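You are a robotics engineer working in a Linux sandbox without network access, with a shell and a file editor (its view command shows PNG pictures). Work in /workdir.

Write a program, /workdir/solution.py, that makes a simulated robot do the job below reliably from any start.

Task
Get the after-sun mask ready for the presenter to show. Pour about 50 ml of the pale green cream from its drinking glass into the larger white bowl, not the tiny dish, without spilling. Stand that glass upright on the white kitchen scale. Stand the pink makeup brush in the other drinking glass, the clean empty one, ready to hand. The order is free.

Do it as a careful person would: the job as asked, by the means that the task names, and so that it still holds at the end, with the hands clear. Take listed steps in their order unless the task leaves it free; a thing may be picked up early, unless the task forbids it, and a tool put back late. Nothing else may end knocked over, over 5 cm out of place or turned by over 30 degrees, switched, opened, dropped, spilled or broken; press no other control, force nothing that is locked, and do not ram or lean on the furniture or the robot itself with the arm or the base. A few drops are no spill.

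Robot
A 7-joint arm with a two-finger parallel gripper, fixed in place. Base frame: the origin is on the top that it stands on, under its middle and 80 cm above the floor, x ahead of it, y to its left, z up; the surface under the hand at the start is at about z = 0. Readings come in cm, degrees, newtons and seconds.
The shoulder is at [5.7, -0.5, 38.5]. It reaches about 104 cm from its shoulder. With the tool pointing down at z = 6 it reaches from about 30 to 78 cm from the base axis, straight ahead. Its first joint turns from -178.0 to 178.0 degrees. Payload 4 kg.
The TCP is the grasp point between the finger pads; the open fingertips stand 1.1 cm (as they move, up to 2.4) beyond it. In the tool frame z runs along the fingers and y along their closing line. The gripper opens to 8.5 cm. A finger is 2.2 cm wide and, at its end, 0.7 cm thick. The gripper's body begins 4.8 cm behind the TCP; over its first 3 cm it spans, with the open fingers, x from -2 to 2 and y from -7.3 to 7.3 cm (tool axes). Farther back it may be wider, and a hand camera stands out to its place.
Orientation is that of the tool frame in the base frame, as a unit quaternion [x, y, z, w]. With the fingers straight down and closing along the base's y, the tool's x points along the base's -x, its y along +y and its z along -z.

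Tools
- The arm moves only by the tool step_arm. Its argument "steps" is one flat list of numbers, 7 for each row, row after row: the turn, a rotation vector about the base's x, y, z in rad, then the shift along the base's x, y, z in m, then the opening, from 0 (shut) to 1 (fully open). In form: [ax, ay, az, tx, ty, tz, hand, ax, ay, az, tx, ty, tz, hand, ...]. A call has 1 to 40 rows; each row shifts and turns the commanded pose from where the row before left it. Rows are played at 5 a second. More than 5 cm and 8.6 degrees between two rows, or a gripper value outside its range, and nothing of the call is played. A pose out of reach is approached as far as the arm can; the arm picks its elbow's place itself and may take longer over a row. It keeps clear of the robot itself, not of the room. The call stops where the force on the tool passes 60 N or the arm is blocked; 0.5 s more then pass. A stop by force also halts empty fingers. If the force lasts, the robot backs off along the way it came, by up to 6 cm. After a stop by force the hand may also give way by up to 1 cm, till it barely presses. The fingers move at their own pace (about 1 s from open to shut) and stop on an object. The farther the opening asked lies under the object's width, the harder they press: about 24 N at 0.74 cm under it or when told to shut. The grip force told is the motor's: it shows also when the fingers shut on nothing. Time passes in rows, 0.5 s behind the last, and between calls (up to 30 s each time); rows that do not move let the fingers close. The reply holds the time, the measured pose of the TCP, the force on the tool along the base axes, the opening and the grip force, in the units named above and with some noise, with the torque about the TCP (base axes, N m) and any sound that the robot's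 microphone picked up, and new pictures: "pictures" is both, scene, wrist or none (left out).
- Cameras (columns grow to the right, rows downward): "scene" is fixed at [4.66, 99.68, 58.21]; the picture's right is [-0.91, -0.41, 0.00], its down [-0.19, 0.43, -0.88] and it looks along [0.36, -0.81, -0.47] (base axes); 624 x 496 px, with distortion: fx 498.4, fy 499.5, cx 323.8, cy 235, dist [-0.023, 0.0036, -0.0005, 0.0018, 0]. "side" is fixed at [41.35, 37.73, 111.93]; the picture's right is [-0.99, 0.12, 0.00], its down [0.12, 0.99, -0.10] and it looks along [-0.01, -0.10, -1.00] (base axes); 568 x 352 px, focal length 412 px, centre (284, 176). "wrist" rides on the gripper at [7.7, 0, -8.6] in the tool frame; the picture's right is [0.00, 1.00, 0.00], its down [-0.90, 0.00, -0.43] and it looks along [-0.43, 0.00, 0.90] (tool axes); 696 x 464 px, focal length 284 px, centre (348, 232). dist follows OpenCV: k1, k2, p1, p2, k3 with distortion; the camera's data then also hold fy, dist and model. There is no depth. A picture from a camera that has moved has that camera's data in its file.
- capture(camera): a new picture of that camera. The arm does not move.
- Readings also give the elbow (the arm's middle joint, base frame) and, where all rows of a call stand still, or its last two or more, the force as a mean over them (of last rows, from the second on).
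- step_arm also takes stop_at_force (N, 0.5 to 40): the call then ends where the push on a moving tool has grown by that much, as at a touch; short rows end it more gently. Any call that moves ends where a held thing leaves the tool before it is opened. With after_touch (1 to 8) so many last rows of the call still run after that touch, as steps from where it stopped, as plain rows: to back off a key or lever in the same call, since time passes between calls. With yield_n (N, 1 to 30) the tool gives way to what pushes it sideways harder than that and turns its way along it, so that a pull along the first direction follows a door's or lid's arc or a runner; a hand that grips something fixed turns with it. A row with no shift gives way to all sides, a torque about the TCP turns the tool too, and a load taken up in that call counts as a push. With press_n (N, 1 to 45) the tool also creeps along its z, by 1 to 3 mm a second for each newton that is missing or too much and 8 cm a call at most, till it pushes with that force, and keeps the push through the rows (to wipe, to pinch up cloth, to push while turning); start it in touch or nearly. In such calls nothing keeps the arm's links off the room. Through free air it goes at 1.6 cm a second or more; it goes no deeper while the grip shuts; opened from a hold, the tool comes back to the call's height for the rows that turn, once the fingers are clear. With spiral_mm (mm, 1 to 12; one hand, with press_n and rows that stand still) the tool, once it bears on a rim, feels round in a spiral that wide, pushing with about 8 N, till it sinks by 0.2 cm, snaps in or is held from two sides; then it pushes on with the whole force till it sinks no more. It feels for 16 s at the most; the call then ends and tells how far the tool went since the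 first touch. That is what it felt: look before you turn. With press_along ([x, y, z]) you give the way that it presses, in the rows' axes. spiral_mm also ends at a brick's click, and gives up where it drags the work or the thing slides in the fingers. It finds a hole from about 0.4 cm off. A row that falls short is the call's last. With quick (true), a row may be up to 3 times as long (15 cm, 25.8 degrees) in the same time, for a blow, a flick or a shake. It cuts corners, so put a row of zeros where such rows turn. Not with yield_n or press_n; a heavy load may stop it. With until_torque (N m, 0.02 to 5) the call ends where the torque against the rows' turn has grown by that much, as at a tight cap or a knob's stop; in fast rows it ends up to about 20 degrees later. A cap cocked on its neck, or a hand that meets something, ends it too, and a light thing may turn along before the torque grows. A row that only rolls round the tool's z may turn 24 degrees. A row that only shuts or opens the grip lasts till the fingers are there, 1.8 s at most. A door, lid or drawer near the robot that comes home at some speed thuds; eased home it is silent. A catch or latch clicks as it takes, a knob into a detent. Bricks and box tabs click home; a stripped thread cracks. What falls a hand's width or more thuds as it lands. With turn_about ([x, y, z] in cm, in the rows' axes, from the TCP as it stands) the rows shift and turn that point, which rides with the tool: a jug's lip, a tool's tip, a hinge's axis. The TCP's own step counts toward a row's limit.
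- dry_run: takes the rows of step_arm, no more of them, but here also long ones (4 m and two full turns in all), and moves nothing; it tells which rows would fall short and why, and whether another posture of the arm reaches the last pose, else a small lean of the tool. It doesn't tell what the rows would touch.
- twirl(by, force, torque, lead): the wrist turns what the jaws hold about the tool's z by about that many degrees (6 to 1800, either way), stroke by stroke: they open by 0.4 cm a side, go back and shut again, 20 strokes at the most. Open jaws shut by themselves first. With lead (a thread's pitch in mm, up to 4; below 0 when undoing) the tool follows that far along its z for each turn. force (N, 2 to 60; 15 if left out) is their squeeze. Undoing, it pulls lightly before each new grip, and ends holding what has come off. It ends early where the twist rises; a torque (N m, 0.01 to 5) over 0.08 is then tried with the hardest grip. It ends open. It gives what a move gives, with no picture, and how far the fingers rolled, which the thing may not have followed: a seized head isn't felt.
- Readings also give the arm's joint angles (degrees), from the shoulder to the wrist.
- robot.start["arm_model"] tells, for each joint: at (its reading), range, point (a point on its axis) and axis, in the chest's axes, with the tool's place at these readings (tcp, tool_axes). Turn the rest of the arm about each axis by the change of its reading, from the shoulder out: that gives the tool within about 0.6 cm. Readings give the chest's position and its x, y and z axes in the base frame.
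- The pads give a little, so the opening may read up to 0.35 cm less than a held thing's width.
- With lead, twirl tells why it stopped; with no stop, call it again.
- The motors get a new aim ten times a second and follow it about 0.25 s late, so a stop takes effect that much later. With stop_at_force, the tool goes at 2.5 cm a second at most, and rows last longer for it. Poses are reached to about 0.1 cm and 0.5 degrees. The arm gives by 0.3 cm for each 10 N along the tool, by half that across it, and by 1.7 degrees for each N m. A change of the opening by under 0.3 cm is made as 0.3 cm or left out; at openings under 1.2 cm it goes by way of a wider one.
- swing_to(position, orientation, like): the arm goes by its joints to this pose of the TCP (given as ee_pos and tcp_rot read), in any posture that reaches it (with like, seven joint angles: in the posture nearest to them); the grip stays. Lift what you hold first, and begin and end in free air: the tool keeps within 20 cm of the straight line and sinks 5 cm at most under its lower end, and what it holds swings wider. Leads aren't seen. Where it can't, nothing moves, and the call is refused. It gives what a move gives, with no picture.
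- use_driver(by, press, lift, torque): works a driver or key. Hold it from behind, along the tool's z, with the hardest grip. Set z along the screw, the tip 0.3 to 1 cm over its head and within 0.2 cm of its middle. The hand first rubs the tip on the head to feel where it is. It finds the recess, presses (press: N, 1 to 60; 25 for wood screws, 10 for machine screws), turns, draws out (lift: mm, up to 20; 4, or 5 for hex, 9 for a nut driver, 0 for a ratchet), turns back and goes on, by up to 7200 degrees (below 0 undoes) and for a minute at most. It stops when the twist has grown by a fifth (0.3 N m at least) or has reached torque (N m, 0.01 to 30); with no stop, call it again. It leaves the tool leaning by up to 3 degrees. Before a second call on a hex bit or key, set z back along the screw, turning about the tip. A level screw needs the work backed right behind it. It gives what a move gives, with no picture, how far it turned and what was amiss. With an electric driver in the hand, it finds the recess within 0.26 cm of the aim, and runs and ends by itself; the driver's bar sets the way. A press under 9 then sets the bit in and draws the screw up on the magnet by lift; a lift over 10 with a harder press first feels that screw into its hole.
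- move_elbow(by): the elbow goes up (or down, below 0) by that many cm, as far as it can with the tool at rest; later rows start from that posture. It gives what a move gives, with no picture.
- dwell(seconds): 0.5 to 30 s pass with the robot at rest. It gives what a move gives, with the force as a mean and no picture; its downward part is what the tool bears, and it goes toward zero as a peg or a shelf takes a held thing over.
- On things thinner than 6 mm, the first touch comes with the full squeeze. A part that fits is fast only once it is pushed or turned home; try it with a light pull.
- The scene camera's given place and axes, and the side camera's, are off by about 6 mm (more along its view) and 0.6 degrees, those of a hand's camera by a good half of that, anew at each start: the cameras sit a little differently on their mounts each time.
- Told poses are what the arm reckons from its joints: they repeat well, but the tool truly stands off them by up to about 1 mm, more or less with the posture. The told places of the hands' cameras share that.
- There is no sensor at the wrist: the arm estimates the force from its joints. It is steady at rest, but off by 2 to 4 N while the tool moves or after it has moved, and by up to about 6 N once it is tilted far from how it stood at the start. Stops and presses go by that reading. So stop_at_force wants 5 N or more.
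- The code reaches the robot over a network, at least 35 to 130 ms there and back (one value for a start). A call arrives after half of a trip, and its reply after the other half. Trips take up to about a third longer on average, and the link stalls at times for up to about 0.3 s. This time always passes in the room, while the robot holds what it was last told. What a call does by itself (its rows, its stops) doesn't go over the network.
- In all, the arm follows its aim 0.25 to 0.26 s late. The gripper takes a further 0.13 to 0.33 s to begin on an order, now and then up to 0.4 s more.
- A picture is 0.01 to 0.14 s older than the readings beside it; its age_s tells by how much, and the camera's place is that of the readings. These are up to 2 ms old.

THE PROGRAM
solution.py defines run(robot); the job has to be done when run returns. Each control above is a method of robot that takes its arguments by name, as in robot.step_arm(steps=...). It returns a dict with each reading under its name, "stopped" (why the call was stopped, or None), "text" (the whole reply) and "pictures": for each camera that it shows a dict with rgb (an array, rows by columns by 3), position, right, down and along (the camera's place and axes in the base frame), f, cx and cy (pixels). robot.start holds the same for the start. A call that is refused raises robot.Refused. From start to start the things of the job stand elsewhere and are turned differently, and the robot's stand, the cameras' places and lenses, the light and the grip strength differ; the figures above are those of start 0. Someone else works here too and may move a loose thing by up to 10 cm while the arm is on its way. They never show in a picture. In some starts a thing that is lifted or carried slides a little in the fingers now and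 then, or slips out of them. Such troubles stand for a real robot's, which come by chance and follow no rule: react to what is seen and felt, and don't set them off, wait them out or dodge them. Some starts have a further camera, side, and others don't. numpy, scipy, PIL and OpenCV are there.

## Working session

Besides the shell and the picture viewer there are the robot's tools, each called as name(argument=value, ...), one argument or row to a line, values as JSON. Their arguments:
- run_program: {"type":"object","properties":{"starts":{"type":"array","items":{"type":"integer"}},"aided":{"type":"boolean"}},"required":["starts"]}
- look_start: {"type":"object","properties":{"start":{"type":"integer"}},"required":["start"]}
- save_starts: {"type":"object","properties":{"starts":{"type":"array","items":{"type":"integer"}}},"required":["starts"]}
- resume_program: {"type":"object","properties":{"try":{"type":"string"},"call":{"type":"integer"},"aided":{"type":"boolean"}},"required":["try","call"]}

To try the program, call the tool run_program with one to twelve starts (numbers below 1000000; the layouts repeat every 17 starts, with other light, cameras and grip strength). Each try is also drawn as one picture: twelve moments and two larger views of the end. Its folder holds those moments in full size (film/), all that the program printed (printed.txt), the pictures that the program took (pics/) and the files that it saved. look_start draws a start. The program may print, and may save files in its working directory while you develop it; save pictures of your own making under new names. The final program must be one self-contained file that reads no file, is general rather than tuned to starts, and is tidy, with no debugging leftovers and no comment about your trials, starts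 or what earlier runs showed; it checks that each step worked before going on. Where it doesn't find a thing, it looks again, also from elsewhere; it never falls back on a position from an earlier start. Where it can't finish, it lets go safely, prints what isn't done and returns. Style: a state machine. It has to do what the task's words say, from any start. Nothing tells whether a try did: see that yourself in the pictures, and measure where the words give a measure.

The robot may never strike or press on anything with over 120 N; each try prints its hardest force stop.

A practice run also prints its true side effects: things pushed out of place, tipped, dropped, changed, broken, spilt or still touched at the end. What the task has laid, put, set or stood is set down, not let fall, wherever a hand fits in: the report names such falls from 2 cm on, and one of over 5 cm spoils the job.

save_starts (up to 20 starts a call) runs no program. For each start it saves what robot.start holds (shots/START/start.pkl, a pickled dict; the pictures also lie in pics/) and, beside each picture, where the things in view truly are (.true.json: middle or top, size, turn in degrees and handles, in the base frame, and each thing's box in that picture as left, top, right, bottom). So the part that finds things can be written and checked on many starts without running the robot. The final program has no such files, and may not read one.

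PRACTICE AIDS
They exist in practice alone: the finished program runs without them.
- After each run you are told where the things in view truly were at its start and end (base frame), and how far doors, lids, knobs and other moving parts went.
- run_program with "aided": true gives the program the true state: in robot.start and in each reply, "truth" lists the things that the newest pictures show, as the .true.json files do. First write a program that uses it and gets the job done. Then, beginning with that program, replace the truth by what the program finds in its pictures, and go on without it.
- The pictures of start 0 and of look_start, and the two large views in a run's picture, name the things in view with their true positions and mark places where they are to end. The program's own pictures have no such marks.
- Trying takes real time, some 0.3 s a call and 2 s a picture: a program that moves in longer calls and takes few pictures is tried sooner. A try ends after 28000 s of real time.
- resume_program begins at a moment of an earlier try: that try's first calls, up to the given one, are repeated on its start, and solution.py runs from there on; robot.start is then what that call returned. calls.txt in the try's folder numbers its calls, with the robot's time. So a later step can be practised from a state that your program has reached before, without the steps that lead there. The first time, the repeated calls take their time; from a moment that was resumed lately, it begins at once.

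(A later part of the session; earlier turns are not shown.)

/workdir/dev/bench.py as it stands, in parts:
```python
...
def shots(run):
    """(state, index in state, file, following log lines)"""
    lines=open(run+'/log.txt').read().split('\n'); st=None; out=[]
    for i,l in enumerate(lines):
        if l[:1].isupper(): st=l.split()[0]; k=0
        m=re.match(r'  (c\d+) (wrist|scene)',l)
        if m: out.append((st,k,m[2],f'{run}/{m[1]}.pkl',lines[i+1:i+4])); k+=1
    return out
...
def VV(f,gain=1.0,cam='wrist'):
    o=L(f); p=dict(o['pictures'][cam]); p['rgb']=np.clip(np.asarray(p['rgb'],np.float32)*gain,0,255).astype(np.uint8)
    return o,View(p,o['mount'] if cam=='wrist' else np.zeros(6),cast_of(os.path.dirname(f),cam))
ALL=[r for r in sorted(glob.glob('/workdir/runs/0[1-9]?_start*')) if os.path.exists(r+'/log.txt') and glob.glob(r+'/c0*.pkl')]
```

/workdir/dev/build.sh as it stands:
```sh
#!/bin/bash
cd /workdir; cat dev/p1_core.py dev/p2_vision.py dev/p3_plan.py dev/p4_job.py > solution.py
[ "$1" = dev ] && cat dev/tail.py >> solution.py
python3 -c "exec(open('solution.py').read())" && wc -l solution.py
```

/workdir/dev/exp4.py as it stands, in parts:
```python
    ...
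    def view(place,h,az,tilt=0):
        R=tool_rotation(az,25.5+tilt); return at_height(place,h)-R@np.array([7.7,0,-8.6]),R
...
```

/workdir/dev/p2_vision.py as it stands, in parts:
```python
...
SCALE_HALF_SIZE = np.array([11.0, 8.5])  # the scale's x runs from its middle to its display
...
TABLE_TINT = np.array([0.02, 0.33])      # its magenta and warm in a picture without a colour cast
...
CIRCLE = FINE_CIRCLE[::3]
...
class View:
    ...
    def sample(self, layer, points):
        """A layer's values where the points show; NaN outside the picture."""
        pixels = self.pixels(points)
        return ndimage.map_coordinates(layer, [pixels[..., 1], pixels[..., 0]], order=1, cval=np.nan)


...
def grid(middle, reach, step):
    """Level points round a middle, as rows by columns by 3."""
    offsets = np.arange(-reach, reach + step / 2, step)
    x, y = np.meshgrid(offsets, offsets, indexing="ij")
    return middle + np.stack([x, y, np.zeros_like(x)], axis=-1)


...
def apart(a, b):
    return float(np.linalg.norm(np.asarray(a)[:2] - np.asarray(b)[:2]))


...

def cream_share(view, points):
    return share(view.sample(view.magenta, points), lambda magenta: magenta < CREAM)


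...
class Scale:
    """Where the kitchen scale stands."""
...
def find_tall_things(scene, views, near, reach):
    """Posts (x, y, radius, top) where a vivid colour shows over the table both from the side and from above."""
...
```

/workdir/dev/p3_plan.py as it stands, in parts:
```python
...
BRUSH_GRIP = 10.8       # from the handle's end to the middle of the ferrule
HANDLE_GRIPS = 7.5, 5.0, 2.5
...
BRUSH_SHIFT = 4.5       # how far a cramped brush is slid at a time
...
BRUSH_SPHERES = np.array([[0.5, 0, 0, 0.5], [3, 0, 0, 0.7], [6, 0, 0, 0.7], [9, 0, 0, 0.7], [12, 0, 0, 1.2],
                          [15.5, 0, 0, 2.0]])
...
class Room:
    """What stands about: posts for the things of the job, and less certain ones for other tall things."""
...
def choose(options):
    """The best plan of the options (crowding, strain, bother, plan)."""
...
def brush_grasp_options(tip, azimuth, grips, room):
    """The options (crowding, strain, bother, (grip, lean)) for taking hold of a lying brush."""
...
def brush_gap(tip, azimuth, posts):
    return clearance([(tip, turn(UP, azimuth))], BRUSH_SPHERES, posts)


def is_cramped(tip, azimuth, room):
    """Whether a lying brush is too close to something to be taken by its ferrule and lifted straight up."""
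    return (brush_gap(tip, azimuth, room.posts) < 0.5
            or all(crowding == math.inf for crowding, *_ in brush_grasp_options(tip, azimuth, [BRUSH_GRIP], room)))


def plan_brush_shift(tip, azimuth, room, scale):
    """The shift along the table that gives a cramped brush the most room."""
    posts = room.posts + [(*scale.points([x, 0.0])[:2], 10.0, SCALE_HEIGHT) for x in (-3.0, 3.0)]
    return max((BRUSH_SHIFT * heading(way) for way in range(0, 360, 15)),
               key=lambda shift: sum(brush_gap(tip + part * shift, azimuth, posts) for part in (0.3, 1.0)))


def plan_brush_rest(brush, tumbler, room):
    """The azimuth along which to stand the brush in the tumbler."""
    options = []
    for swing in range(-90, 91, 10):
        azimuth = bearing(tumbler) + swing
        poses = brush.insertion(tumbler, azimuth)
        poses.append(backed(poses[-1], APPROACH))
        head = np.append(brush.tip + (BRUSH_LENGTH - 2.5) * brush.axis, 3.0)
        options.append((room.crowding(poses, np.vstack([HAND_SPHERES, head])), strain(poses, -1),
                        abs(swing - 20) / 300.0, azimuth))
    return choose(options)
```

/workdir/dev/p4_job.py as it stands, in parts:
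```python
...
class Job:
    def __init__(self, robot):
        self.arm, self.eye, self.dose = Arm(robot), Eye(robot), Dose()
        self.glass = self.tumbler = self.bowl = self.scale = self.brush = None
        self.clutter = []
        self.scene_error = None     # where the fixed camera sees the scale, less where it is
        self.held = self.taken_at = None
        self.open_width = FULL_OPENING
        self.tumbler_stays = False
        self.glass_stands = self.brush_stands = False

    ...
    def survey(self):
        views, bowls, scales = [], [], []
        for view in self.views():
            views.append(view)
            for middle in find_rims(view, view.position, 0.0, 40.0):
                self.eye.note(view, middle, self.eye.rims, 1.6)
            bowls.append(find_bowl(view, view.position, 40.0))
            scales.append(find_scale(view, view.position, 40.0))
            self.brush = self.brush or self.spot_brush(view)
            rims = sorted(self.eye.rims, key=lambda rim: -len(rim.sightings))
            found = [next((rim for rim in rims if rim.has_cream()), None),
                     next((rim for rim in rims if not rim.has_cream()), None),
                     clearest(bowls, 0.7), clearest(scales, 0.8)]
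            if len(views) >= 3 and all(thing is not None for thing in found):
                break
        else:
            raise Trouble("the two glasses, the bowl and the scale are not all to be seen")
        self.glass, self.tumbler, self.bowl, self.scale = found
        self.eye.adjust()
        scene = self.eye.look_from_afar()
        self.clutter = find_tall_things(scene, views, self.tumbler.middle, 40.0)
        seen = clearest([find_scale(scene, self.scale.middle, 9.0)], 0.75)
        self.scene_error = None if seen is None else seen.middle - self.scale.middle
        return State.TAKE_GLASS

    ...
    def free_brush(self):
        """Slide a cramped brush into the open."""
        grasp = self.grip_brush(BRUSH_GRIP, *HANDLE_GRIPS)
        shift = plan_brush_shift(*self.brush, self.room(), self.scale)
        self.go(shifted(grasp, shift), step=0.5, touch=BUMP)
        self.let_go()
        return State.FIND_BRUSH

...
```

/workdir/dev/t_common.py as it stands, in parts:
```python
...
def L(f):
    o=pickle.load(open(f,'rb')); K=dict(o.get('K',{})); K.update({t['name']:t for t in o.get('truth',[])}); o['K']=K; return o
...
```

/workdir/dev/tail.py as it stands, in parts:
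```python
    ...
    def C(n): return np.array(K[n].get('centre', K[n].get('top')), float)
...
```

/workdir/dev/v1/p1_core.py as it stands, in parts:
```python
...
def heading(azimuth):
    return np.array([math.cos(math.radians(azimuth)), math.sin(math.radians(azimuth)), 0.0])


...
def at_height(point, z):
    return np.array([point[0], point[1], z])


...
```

run_program(
  starts=[2,6,7,8,13,14],
)

```text
start 2: the program ran to its end; ended at 184 s after 79 calls; force stops 0; side effects: none; picture: runs/021_start2/film.png
truly, at the start (base frame, cm): glass of mask cream middle [43.6, 20.9, 4.6], turned -61.0 degrees; mixing bowl middle [34.9, 38.8, 3.4], turned 131.0 degrees; kitchen scale pan top [60.3, 55.7, 1.8], turned -135.0 degrees; makeup brush middle [52.0, 45.5, 1.6], turned -52.0 degrees; tumbler middle [64.0, 34.4, 4.6], turned 88.0 degrees
truly, at the end (base frame, cm): glass of mask cream middle [43.6, 20.9, 4.6], turned -61.0 degrees; mixing bowl middle [34.9, 38.8, 3.4], turned 131.0 degrees; kitchen scale pan top [60.3, 55.7, 1.8], turned -135.0 degrees; makeup brush middle [65.0, 35.9, 8.7], turned 55.0 degrees; tumbler middle [64.0, 34.4, 4.6], turned 88.0 degrees; pink rugby ball middle [75.1, 20.2, 5.2], turned -132.0 degrees; after sun lotion pump bottle pump middle [77.8, 59.4, 19.8], slid to -0.0 (shut 0.0, open 1.3); kitchen scale middle [59.0, 56.9, 0.9], turned -135.0 degrees; kitchen scale tare button middle [49.1, 59.1, 1.9], slid to -0.0 (shut 0.0, open 0.2); red badminton racket middle [64.6, 0.0, 1.0], turned -131.0 degrees; after sun lotion pump bottle middle [77.1, 58.7, 8.9], turned -135.0 degrees
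truly, parts that move: kitchen scale tare button slides from 0 (shut) to 2 (open) mm: -0 at the start, -0 to -0 on the way, -0 at the end; after sun lotion pump bottle pump slides from 0 (shut) to 13 (open) mm: -0 at the start, -0 to -0 on the way, -0 at the end; touchpad slides from 0 (shut) to 1 (open) mm: -0 at the start, -0 to -0 on the way, -0 at the end; fn key slides from 0 (shut) to 1 (open) mm: -0 at the start, -0 to -0 on the way, -0 at the end; ctrl key slides from 0 (shut) to 1 (open) mm: -0 at the start, -0 to -0 on the way, -0 at the end; alt key slides from 0 (shut) to 1 (open) mm: -0 at the start, -0 to -0 on the way, -0 at the end; space key slides from 0 (shut) to 1 (open) mm: -0 at the start, -0 to -0 on the way, -0 at the end
stage 19 [39.5 34.7  1.6] 403.2866107301863 bowl [35.4 38.7  6.8]
FIND_BRUSH 82.7 [46.7 52.2  1.6] 307.0
FREE_BRUSH 88.3 [39.8 34.9  1.6] 43.0
FIND_BRUSH 116.6 [39.8 35.   1.6] 41.0
TAKE_BRUSH 123.3 [42.3 30.9  1.6] 43.0
STAND_BRUSH 149.7 [42.4 30.8  1.6] 42.0
   the clean glass doesn't show under the brush
FIND_TUMBLER 158.9 [42.4 30.8  1.6] 42.0
STAND_BRUSH 162.2 [42.4 30.8  1.6] 42.0
stands True

start 6: the program ran to its end; ended at 876 s after 324 calls; force stops 0; side effects: brush on the floor; picture: runs/021_start6/film.png
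truly, at the start (base frame, cm): glass of mask cream middle [30.2, 10.4, 4.6], turned -34.0 degrees; mixing bowl middle [27.8, 27.5, 3.4], turned -42.0 degrees; kitchen scale pan top [53.2, 48.6, 1.8], turned -135.0 degrees; makeup brush middle [38.0, 35.6, 1.6], turned 140.0 degrees; tumbler middle [65.7, 31.6, 4.6], turned 12.0 degrees; pink rugby ball middle [68.0, 13.1, 5.2], turned -132.0 degrees; red badminton racket middle [57.6, -7.0, 1.0], turned -131.0 degrees; blue badminton racket middle [42.1, -16.0, 1.5], turned 65.0 degrees
truly, at the end (base frame, cm): glass of mask cream middle [30.2, 10.4, 4.6], turned -34.0 degrees; mixing bowl middle [22.5, 20.3, 3.4], turned -41.0 degrees; kitchen scale pan top [53.2, 48.6, 1.8], turned -135.0 degrees; makeup brush middle [10.3, 58.8, -79.3], turned -59.0 degrees; tumbler middle [65.7, 31.6, 4.6], turned 12.0 degrees; pink rugby ball middle [68.0, 13.1, 5.2], turned -132.0 degrees; after sun lotion pump bottle pump middle [70.7, 52.3, 19.8], slid to -0.0 (shut 0.0, open 1.3); after sun lotion pump bottle middle [70.0, 51.6, 8.9], turned -135.0 degrees; kitchen scale middle [52.0, 49.9, 0.9], turned -135.0 degrees; kitchen scale tare button middle [42.0, 52.1, 1.9], slid to -0.0 (shut 0.0, open 0.2); touchpad middle [82.7, 13.3, 1.4], slid to -0.0 (shut 0.0, open 0.1); dip dish middle [81.3, 47.4, 1.5], turned -135.0 degrees; red badminton racket middle [57.6, -7.0, 1.0], turned -131.0 degrees; alt key middle [90.7, 20.5, 1.4], slid to -0.0 (shut 0.0, open 0.1); fn key middle [91.2, 22.7, 1.4], slid to -0.0 (shut 0.0, open 0.1); space key middle [89.0, 13.3, 1.4], slid to -0.0 (shut 0.0, open 0.1)
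truly, parts that move: after sun lotion pump bottle pump slides from 0 (shut) to 13 (open) mm: -0 at the start, -0 to -0 on the way, -0 at the end; kitchen scale tare button slides from 0 (shut) to 2 (open) mm: -0 at the start, -0 to -0 on the way, -0 at the end; touchpad slides from 0 (shut) to 1 (open) mm: -0 at the start, -0 to -0 on the way, -0 at the end; space key slides from 0 (shut) to 1 (open) mm: -0 at the start, -0 to -0 on the way, -0 at the end; alt key slides from 0 (shut) to 1 (open) mm: -0 at the start, -0 to -0 on the way, -0 at the end; body mask box lid turns from 0 (shut) to 170 (open) degrees: -0 at the start, -0 to -0 on the way, -0 at the end; face mask box lid turns from 0 (shut) to 170 (open) degrees: -0 at the start, -0 to -0 on the way, -0 at the end; gel carton lid turns from 0 (shut) to 170 (open) degrees: -0 at the start, -0 to -0 on the way, -0 at the end
stage 13 [32.3 32.7  1.6] 85.26997318204789 bowl [28.3 28.   6.8]
FIND_BRUSH 84.3 [44.6 30.2  1.6] 140.0
   the brush is not to be seen
FIND_BRUSH 141.1 [44.6 30.2  1.6] 140.0
   the brush is not to be seen
FIND_BRUSH 197.9 [44.6 30.2  1.6] 140.0
   the brush is not to be seen
FIND_BRUSH 254.6 [44.6 30.2  1.6] 140.0
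   the brush is not to be seen
FIND_BRUSH 310.9 [44.6 30.2  1.6] 140.0
   the brush is not to be seen
FIND_BRUSH 366.8 [44.6 30.2  1.6] 140.0
   the brush is not to be seen
FIND_BRUSH 423.4 [44.6 30.2  1.6] 140.0
   the brush is not to be seen
FIND_BRUSH 479.2 [44.6 30.2  1.6] 140.0
   the brush is not to be seen
FIND_BRUSH 535.1 [44.6 30.2  1.6] 140.0
   the brush is not to be seen
FIND_BRUSH 591.9 [44.6 30.2  1.6] 140.0
   the brush is not to be seen
FIND_BRUSH 648.1 [44.6 30.2  1.6] 140.0
   the brush is not to be seen
FIND_BRUSH 703.8 [44.6 30.2  1.6] 140.0
   the brush is not to be seen
FIND_BRUSH 759.4 [44.6 30.2  1.6] 140.0
   the brush is not to be seen
FIND_BRUSH 815.7 [44.6 30.2  1.6] 140.0
   the brush is not to be seen
stands False

start 7: the program ran to its end; ended at 180 s after 72 calls; force stops 0; side effects: none; picture: runs/021_start7/film.png
truly, at the start (base frame, cm): glass of mask cream middle [26.4, 11.7, 4.6], turned -108.0 degrees; mixing bowl middle [39.0, 25.6, 3.4], turned -71.0 degrees; kitchen scale pan top [56.8, 52.1, 1.8], turned -135.0 degrees; makeup brush middle [50.5, 38.5, 1.6], turned 150.0 degrees; tumbler middle [65.5, 31.5, 4.6], turned 178.0 degrees
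truly, at the end (base frame, cm): glass of mask cream middle [26.4, 11.7, 4.6], turned -108.0 degrees; mixing bowl middle [39.0, 25.6, 3.4], turned -71.0 degrees; kitchen scale pan top [56.8, 52.1, 1.8], turned -135.0 degrees; makeup brush middle [67.1, 30.8, 8.6], turned -28.0 degrees; tumbler middle [65.5, 31.5, 4.6], turned 178.0 degrees; pink rugby ball middle [71.5, 16.7, 5.2], turned -132.0 degrees; after sun lotion pump bottle pump middle [74.2, 55.9, 19.8], slid to -0.0 (shut 0.0, open 1.3); kitchen scale middle [55.5, 53.4, 0.9], turned -135.0 degrees; after sun lotion pump bottle middle [73.5, 55.2, 8.9], turned -135.0 degrees; kitchen scale tare button middle [45.5, 55.6, 1.9], slid to -0.0 (shut 0.0, open 0.2); red badminton racket middle [61.1, -3.5, 1.0], turned -131.0 degrees; touchpad middle [86.3, 16.9, 1.4], slid to -0.0 (shut 0.0, open 0.1)
truly, parts that move: kitchen scale tare button slides from 0 (shut) to 2 (open) mm: -0 at the start, -0 to -0 on the way, -0 at the end; after sun lotion pump bottle pump slides from 0 (shut) to 13 (open) mm: -0 at the start, -0 to -0 on the way, -0 at the end; touchpad slides from 0 (shut) to 1 (open) mm: -0 at the start, -0 to -0 on the way, -0 at the end; alt key slides from 0 (shut) to 1 (open) mm: -0 at the start, -0 to -0 on the way, -0 at the end; fn key slides from 0 (shut) to 1 (open) mm: -0 at the start, -0 to -0 on the way, -0 at the end; ctrl key slides from 0 (shut) to 1 (open) mm: -0 at the start, -0 to -0 on the way, -0 at the end; space key slides from 0 (shut) to 1 (open) mm: -0 at the start, -0 to -0 on the way, -0 at the end; letter z key slides from 0 (shut) to 1 (open) mm: -0 at the start, -0 to -0 on the way, -0 at the end
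stage 92 [38.4 31.4  1.6] 73.32123145403109 bowl [39.1 25.9  6.8]
FIND_BRUSH 83.4 [58.  34.2  1.6] 150.0
FREE_BRUSH 95.9 [38.5 31.5  1.6] 73.0
FIND_BRUSH 123.8 [38.4 31.5  1.6] 72.0
TAKE_BRUSH 129.8 [36.3 35.7  1.6] 72.0
STAND_BRUSH 155.7 [36.3 35.4  1.6] 73.0
stands True

start 8: the program ran to its end; ended at 202 s after 70 calls; force stops 0; side effects: none; picture: runs/021_start8/film.png
truly, at the start (base frame, cm): glass of mask cream middle [48.8, 26.2, 4.6], turned -135.0 degrees; mixing bowl middle [31.0, 30.3, 3.4], turned -69.0 degrees; kitchen scale pan top [60.3, 55.7, 1.8], turned -135.0 degrees; makeup brush middle [48.9, 41.7, 1.6], turned -69.0 degrees; tumbler middle [61.9, 28.0, 4.6], turned -70.0 degrees; blue badminton racket middle [49.2, -9.0, 1.5], turned 65.0 degrees; red badminton racket middle [64.6, 0.0, 1.0], turned -131.0 degrees; yellow flying disc middle [68.8, -26.8, 8.1], turned -121.0 degrees; pink rugby ball middle [75.1, 20.2, 5.2], turned -132.0 degrees; face mask sachet middle [36.9, -15.4, 0.2]; face mask sachet middle [39.3, -22.1, 1.4]; body mask box middle [44.5, -33.9, 10.2], turned -136.0 degrees
truly, at the end (base frame, cm): glass of mask cream middle [48.8, 26.2, 4.6], turned -135.0 degrees; mixing bowl middle [31.0, 30.3, 3.4], turned -69.0 degrees; kitchen scale pan top [60.3, 55.7, 1.8], turned -135.0 degrees; makeup brush middle [63.0, 29.4, 8.7], turned 54.0 degrees; tumbler middle [61.9, 28.0, 4.6], turned -70.0 degrees; pink rugby ball middle [75.1, 20.2, 5.2], turned -132.0 degrees; red badminton racket middle [64.6, 0.0, 1.0], turned -131.0 degrees; after sun lotion pump bottle pump middle [77.8, 59.4, 19.8], slid to -0.0 (shut 0.0, open 1.3); kitchen scale middle [59.0, 56.9, 0.9], turned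 -135.0 degrees; blue badminton racket middle [49.2, -9.0, 1.5], turned 65.0 degrees; kitchen scale tare button middle [49.1, 59.1, 1.9], slid to -0.0 (shut 0.0, open 0.2); touchpad middle [89.8, 20.4, 1.4], slid to -0.0 (shut 0.0, open 0.1)
truly, parts that move: kitchen scale tare button slides from 0 (shut) to 2 (open) mm: -0 at the start, -0 to -0 on the way, -0 at the end; after sun lotion pump bottle pump slides from 0 (shut) to 13 (open) mm: -0 at the start, -0 to -0 on the way, -0 at the end; touchpad slides from 0 (shut) to 1 (open) mm: -0 at the start, -0 to -0 on the way, -0 at the end; space key slides from 0 (shut) to 1 (open) mm: -0 at the start, -0 to -0 on the way, -0 at the end; alt key slides from 0 (shut) to 1 (open) mm: -0 at the start, -0 to -0 on the way, -0 at the end; fn key slides from 0 (shut) to 1 (open) mm: -0 at the start, -0 to -0 on the way, -0 at the end; menu key slides from 0 (shut) to 1 (open) mm: -0 at the start, -0 to -0 on the way, -0 at the end; home key slides from 0 (shut) to 1 (open) mm: -0 at the start, -0 to -0 on the way, -0 at the end
stage 61 [52.1 38.1  1.6] 188.08737898524998 bowl [30.7 30.6  6.8]
FIND_BRUSH 88.6 [45.9 49.8  1.6] 288.0
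FREE_BRUSH 99.8 [51.8 38.3  1.6] 189.0
FIND_BRUSH 131.4 [52.  38.5  1.6] 188.0
TAKE_BRUSH 141.4 [55.  41.7  1.6] 188.0
STAND_BRUSH 172.6 [55.1 42.   1.6] 188.0
stands True

start 13: the program ran to its end; ended at 165 s after 68 calls; force stops 0; side effects: none; picture: runs/021_start13/film.png
truly, at the start (base frame, cm): glass of mask cream middle [39.2, 13.8, 4.6], turned -138.0 degrees; mixing bowl middle [30.0, 25.8, 3.4], turned -47.0 degrees; kitchen scale pan top [56.8, 52.1, 1.8], turned -135.0 degrees; makeup brush middle [44.5, 39.5, 1.6], turned 136.0 degrees; tumbler middle [75.2, 40.2, 4.6], turned 42.0 degrees; kitchen scale tare button middle [45.5, 55.6, 1.9], slid to -0.0 (shut 0.0, open 0.2); kitchen scale middle [55.5, 53.4, 0.9], turned -135.0 degrees
truly, at the end (base frame, cm): glass of mask cream middle [39.2, 13.8, 4.6], turned -138.0 degrees; mixing bowl middle [30.0, 25.8, 3.4], turned -47.0 degrees; kitchen scale pan top [56.8, 52.1, 1.8], turned -135.0 degrees; makeup brush middle [76.8, 42.2, 8.1], turned 52.0 degrees; tumbler middle [75.2, 40.2, 4.6], turned 42.0 degrees; after sun lotion pump bottle pump middle [74.2, 55.9, 19.8], slid to -0.0 (shut 0.0, open 1.3); pink rugby ball middle [71.5, 16.7, 5.2], turned -132.0 degrees; after sun lotion pump bottle middle [73.5, 55.2, 8.9], turned -135.0 degrees; kitchen scale middle [55.5, 53.4, 0.9], turned -135.0 degrees; kitchen scale tare button middle [45.5, 55.6, 1.9], slid to -0.0 (shut 0.0, open 0.2); touchpad middle [86.3, 16.9, 1.4], slid to -0.0 (shut 0.0, open 0.1); dip dish middle [84.8, 50.9, 1.5], turned -135.0 degrees; red badminton racket middle [61.1, -3.5, 1.0], turned -131.0 degrees; alt key middle [94.2, 24.0, 1.4], slid to -0.0 (shut 0.0, open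 0.1); fn key middle [94.7, 26.2, 1.4], slid to -0.0 (shut 0.0, open 0.1)
truly, parts that move: kitchen scale tare button slides from 0 (shut) to 2 (open) mm: -0 at the start, -0 to -0 on the way, -0 at the end; after sun lotion pump bottle pump slides from 0 (shut) to 13 (open) mm: -0 at the start, -0 to -0 on the way, -0 at the end; ctrl key slides from 0 (shut) to 1 (open) mm: -0 at the start, -0 to -0 on the way, -0 at the end; fn key slides from 0 (shut) to 1 (open) mm: -0 at the start, -0 to -0 on the way, -0 at the end; alt key slides from 0 (shut) to 1 (open) mm: -0 at the start, -0 to -0 on the way, -0 at the end; shift key slides from 0 (shut) to 1 (open) mm: -0 at the start, -0 to -0 on the way, -0 at the end; letter z key slides from 0 (shut) to 1 (open) mm: -0 at the start, -0 to -0 on the way, -0 at the end; touchpad slides from 0 (shut) to 1 (open) mm: -0 at the start, -0 to -0 on the way, -0 at the end
stage 1 [34.5 29.9  1.6] 45.418184106639146 bowl [30.5 26.1  6.8]
FIND_BRUSH 83.1 [50.6 33.5  1.6] 135.0
FREE_BRUSH 89.2 [34.7 30.1  1.6] 45.0
   the brush isn't where it was
FIND_BRUSH 110.5 [34.7 30.1  1.6] 45.0
TAKE_BRUSH 115.8 [49.5 42.1  1.6] 131.0
STAND_BRUSH 141.6 [49.9 42.4  1.6] 133.0
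stands True

start 14: the program ran to its end; ended at 186 s after 70 calls; force stops 0; side effects: none; picture: runs/021_start14/film.png
truly, at the start (base frame, cm): glass of mask cream middle [30.0, 17.1, 4.6], turned -139.0 degrees; mixing bowl middle [33.9, 33.9, 3.4], turned -135.0 degrees; kitchen scale pan top [56.8, 52.1, 1.8], turned -135.0 degrees; makeup brush middle [52.8, 33.0, 1.6], turned 126.0 degrees; tumbler middle [67.5, 39.3, 4.6], turned -86.0 degrees; red badminton racket middle [61.1, -3.5, 1.0], turned -131.0 degrees; blue badminton racket middle [45.6, -12.5, 1.5], turned 65.0 degrees; pink rugby ball middle [71.5, 16.7, 5.2], turned -132.0 degrees; yellow flying disc middle [65.3, -30.4, 8.1], turned -121.0 degrees; body mask box lid middle [40.9, -37.4, 20.5], turned to -0.0 degrees (shut 0.0, open 170.0); face mask sachet middle [33.4, -18.9, 0.2]; face mask sachet middle [35.8, -25.7, 1.4]
truly, at the end (base frame, cm): glass of mask cream middle [30.0, 17.1, 4.6], turned -139.0 degrees; mixing bowl middle [33.9, 33.9, 3.4], turned -135.0 degrees; kitchen scale pan top [56.8, 52.1, 1.8], turned -135.0 degrees; makeup brush middle [68.5, 40.7, 8.7], turned 53.0 degrees; tumbler middle [67.5, 39.3, 4.6], turned -86.0 degrees; after sun lotion pump bottle pump middle [74.2, 55.9, 19.8], slid to -0.0 (shut 0.0, open 1.3); pink rugby ball middle [71.5, 16.7, 5.2], turned -132.0 degrees; kitchen scale middle [55.5, 53.4, 0.9], turned -135.0 degrees; after sun lotion pump bottle middle [73.5, 55.2, 8.9], turned -135.0 degrees; kitchen scale tare button middle [45.5, 55.6, 1.9], slid to -0.0 (shut 0.0, open 0.2); touchpad middle [86.3, 16.9, 1.4], slid to -0.0 (shut 0.0, open 0.1); dip dish middle [84.8, 50.9, 1.5], turned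 -135.0 degrees
truly, parts that move: body mask box lid turns from 0 (shut) to 170 (open) degrees: -0 at the start, -0 to -0 on the way, -0 at the end; kitchen scale tare button slides from 0 (shut) to 2 (open) mm: -0 at the start, -0 to -0 on the way, -0 at the end; after sun lotion pump bottle pump slides from 0 (shut) to 13 (open) mm: -0 at the start, -0 to -0 on the way, -0 at the end; touchpad slides from 0 (shut) to 1 (open) mm: -0 at the start, -0 to -0 on the way, -0 at the end; fn key slides from 0 (shut) to 1 (open) mm: -0 at the start, -0 to -0 on the way, -0 at the end; alt key slides from 0 (shut) to 1 (open) mm: -0 at the start, -0 to -0 on the way, -0 at the end; ctrl key slides from 0 (shut) to 1 (open) mm: -0 at the start, -0 to -0 on the way, -0 at the end; shift key slides from 0 (shut) to 1 (open) mm: -0 at the start, -0 to -0 on the way, -0 at the end
stage 153 [56.9 33.7  1.6] 171.62743583418222 bowl [34.  34.2  6.8]
FIND_BRUSH 83.4 [57.8 26.3  1.6] 125.0
FREE_BRUSH 91.7 [57.  33.4  1.6] 171.0
FIND_BRUSH 121.9 [56.9 33.4  1.6] 169.0
TAKE_BRUSH 131.0 [61.3 35.2  1.6] 172.0
STAND_BRUSH 160.1 [61.1 35.3  1.6] 172.0
stands True
```

```bash
cd /workdir && dev/build.sh; r=runs/021_start6; ls $r/pics | grep png | head -24 | tr '\n' ' '; sed -n 14,40p $r/calls.txt | tr '\n' ';'; python3 - <<'E'
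from PIL import Image, ImageDraw
import glob
r='/workdir/runs/021_start6'
fs=sorted(glob.glob(r+'/pics/*_wrist.png'))[4:12]
W=Image.new('RGB',(4*400,2*267))
for i,f in enumerate(fs):
    im=Image.open(f).convert('RGB').resize((400,267),Image.LANCZOS); ImageDraw.Draw(im).text((4,4),f[-13:],fill='yellow'); W.paste(im,(i%4*400,i//4*267))
W.save('/tmp/a.png')
E
```

```text
1384 solution.py
000_scene.png 000_side.png 000_wrist.png 003_wrist.png 006_wrist.png 009_wrist.png 010_scene.png 013_wrist.png 018_wrist.png 021_wrist.png 023_wrist.png 027_wrist.png 041_wrist.png 044_wrist.png 047_wrist.png 050_wrist.png 053_wrist.png 055_wrist.png 058_wrist.png 060_wrist.png 063_wrist.png 069_wrist.png 071_wrist.png 074_wrist.png 14 52.8 s step_arm;15 52.9 s capture;16 55.5 s step_arm;17 55.5 s capture;18 58.0 s step_arm;19 59.6 s step_arm;20 59.6 s capture;21 64.7 s step_arm;22 64.8 s dry_run;23 66.9 s step_arm;24 77.9 s step_arm;25 80.7 s step_arm;26 82.1 s step_arm;27 84.3 s step_arm;28 86.3 s step_arm;29 89.7 s swing_to;30 89.7 s capture;31 95.6 s swing_to;32 95.6 s capture;33 101.2 s swing_to;34 101.3 s capture;35 107.9 s swing_to;36 108.0 s capture;37 114.4 s swing_to;38 114.4 s capture;39 119.7 s swing_to;40 119.8 s capture;
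```

View /tmp/a.png

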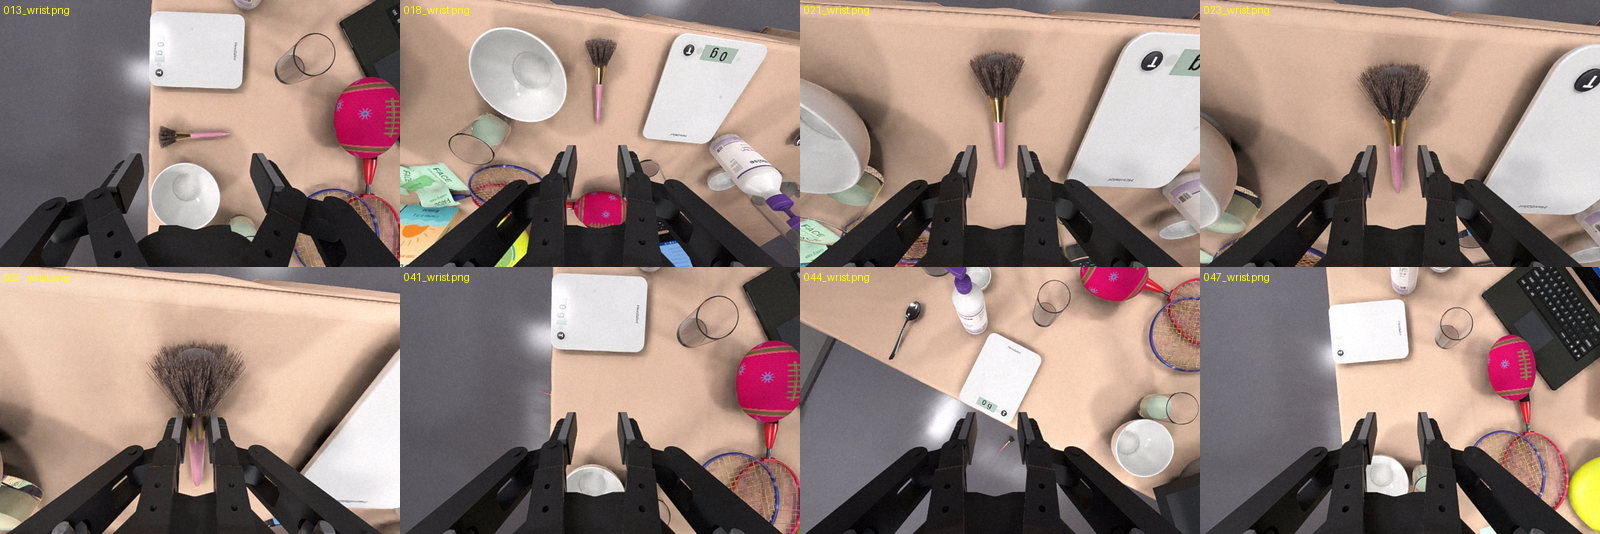

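```bash
cd /workdir && grep -c "bowl isn" runs/01[5-9]*/printed.txt | grep -v ':0' | tr '\n' ' '; python3 - <<'E'
def sub(f,a,b):
    t=open(f).read(); assert t.count(a)==1,(f,a,t.count(a)); open(f,'w').write(t.replace(a,b))
p2,p3,p4='dev/p2_vision.py','dev/p3_plan.py','dev/p4_job.py'
sub(p2,'''def cream_share(view, points):''','''def is_bare(view, points):
    """Which of the points have the colour of the bare table."""
    magenta, warm, light = (view.sample(layer, points) for layer in (view.magenta, view.warm, view.light))
    return (abs(magenta - TABLE_TINT[0]) < 0.1) & (abs(warm - TABLE_TINT[1]) < 0.17) & (light > 4.3)


def cream_share(view, points):''')
t=open(p3).read(); a=t.index('def plan_brush_shift('); b=t.index('def plan_brush_rest(')
t=t[:a]+'''def plan_brush_shift(tip, azimuth, room, views):
    """The shift that gives a cramped brush the most room and keeps its ends where the views show bare table."""
    ends = at_height(tip, 0.0) + np.vstack([1.5 * CIRCLE, BRUSH_SPHERES[-1, 0] * heading(azimuth) + 4.0 * CIRCLE])

    def worth(shift):
        bare = np.any([is_bare(view, ends + shift) for view in views], axis=0).mean()
        return 25.0 * bare + sum(brush_gap(tip + part * shift, azimuth, room.posts) for part in (0.3, 1.0))
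    return max((BRUSH_SHIFT * heading(way) for way in range(0, 360, 15)), key=worth)


'''+t[b:]
open(p3,'w').write(t)
sub(p4,"        self.clutter = []\n","        self.overviews, self.clutter = [], []\n")
sub(p4,"self.clutter = find_tall_things(scene, views, self.tumbler.middle, 40.0)","self.overviews, self.clutter = views, find_tall_things(scene, views, self.tumbler.middle, 40.0)")
sub(p4,"self.room(), self.scale)\n","self.room(), self.overviews)\n")
E
dev/build.sh; cat > /tmp/t36.py <<'E'
exec(open('/workdir/dev/bench.py').read())
from PIL import Image
rng=np.random.default_rng(int(sys.argv[1])); res=collections.Counter(); ex=[]; maps=[]
for r in [r for r in ALL if any(k in r for k in ('/011','/012','/013'))][int(sys.argv[1])::2]:
    S=shots(r); views=[VV(s[3])[1] for s in S if s[0]=='SURVEY' and s[2]=='wrist']
    o=L([s for s in S if s[0]=='SURVEY'][-1][3]); K=o['K']
    P={n:C(o,m) for n,m in dict(b='mixing bowl',s='kitchen scale pan',r='makeup brush',t='tumbler').items()}
    saz=135; sc=Scale(P['s']+1.8*heading(saz),saz)
    g=grid(np.array([50,35,0.]),30,0.25); maps.append(np.any([is_bare(v,g) for v in views],axis=0))
    room=Room([(*P['s'][:2],3.95,11.0),(*P['t'][:2],3.95,9.2),(*P['b'][:2],7.5,6.8)],[])
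    def gaps(tip,az):
        g=[]
        for a,r,rb in ((0,.3,4.3),(3,.7,4.6),(6,.7,4.6),(9,.7,4.6),(12,1.1,4.8),(14,1.5,5),(16.3,1.0,4.5)):
            p=tip+a*heading(az); loc=np.abs([(p-sc.middle)@heading(saz),(p-sc.middle)@heading(saz+90)])-SCALE_HALF_SIZE
            g.append([apart(p,P['b'])-rb-r,apart(p,P['t'])-3.5-r,np.linalg.norm(np.maximum(loc,0))+min(loc.max(),0)-r,11.0-(tip+14*heading(az)-sc.middle)@heading(saz)])
        return np.min(g,axis=0)
    n=0
    while n<40:
        p=P['r']+rng.uniform(4,12)*heading(rng.uniform(0,360)); az=rng.uniform(0,360); tip=at_height(p-8.65*heading(az),1.55)
        if gaps(tip,az).min()<0 or not is_cramped(tip,az,room):
            n+=0.02; continue
        n+=1; k=0; worst=np.zeros(4)
        try:
            while is_cramped(tip,az,room) and k<5:
                choose(brush_grasp_options(tip,az,(BRUSH_GRIP,*HANDLE_GRIPS),room)); s=plan_brush_shift(tip,az,room,views)
                worst=np.min([worst]+[gaps(tip+f*s,az) for f in (.25,.5,.75,1)],axis=0); tip=tip+s; k+=1
            choose(brush_grasp_options(tip,az,[BRUSH_GRIP],room))
            res[f'ok{k}'+(' bump-'+'btse'[worst.argmin()] if worst.min()<-.5 else '')]+=1
        except Trouble: res[f'fail{k}']+=1
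print(dict(res))
Image.fromarray(np.hstack(maps[:6]).astype(np.uint8)*255).save(f'/tmp/m{sys.argv[1]}.png')
E
(timeout 570 python3 /tmp/t36.py 0 > /tmp/o0.txt 2>&1 & timeout 570 python3 /tmp/t36.py 1 > /tmp/o1.txt 2>&1; wait); cat /tmp/o0.txt /tmp/o1.txt | cut -c1-500
```

```text
1393 solution.py
{'ok1': 217, 'fail0': 13, 'ok2': 2, 'ok1 bump-s': 3, 'ok1 bump-e': 1, 'fail1': 1}
{'ok1': 214, 'ok1 bump-s': 5, 'ok2 bump-s': 3, 'ok2': 10, 'fail2': 1, 'fail0': 13, 'ok3': 2, 'fail1': 2, 'ok1 bump-e': 1}
```

View /tmp/m0.png

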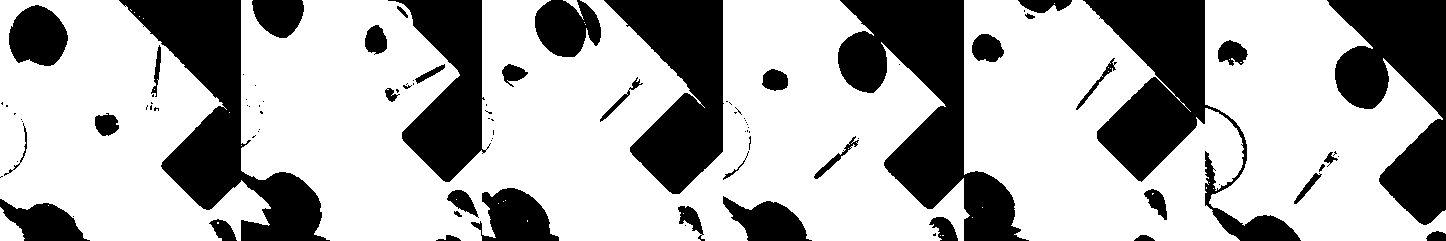

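```bash
cd /workdir && python3 - <<'E'
p3='dev/p3_plan.py'
t=open(p3).read(); a=t.index('def plan_brush_shift('); b=t.index('def plan_brush_rest(')
t=t[:a]+'''def plan_brush_shift(tip, azimuth, room, views):
    """The shift that gives a cramped brush the most room and keeps it where the views show bare table."""
    around = np.array([at_height(tip, 0.0) + along * heading(azimuth) + (2.0 * radius + 0.5) * CIRCLE
                       for along, _, _, radius in BRUSH_SPHERES])

    def worth(shift):
        bare = np.any([is_bare(view, around + shift) for view in views], axis=0).mean(axis=1)
        gaps = [brush_gap(tip + part * shift, azimuth, room.posts) for part in (0.3, 1.0)]
        return sum(gaps) + 6.0 * bare @ (1.0 + BRUSH_SPHERES[:, 3])
    return max((BRUSH_SHIFT * heading(way) for way in range(0, 360, 15)), key=worth)


'''+t[b:]
open(p3,'w').write(t)
E
dev/build.sh; (timeout 570 python3 /tmp/t36.py 0 > /tmp/o0.txt 2>&1 & timeout 570 python3 /tmp/t36.py 1 > /tmp/o1.txt 2>&1; wait); cat /tmp/o0.txt /tmp/o1.txt | cut -c1-500; awk 'length>120' solution.py; python3 -m pyflakes solution.py 2>&1 | head; diff dev/final_v1.py solution.py | grep -c '^[<>]'
```

```text
1395 solution.py
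{'ok1': 213, 'fail0': 13, 'ok2': 8, 'fail1': 1, 'ok1 bump-s': 1, 'fail2': 1}
{'ok1': 209, 'ok2': 16, 'fail2': 3, 'fail3': 2, 'fail0': 13, 'fail5': 1, 'ok1 bump-s': 3, 'fail1': 3, 'ok4 bump-s': 1}
python3.13: No module named pyflakes
121
```

```bash
cd /workdir && cp solution.py dev/final_v2.py && md5sum solution.py
```

```text
9f9578e5e3ce2f87cf323831b85db29a  solution.py
```

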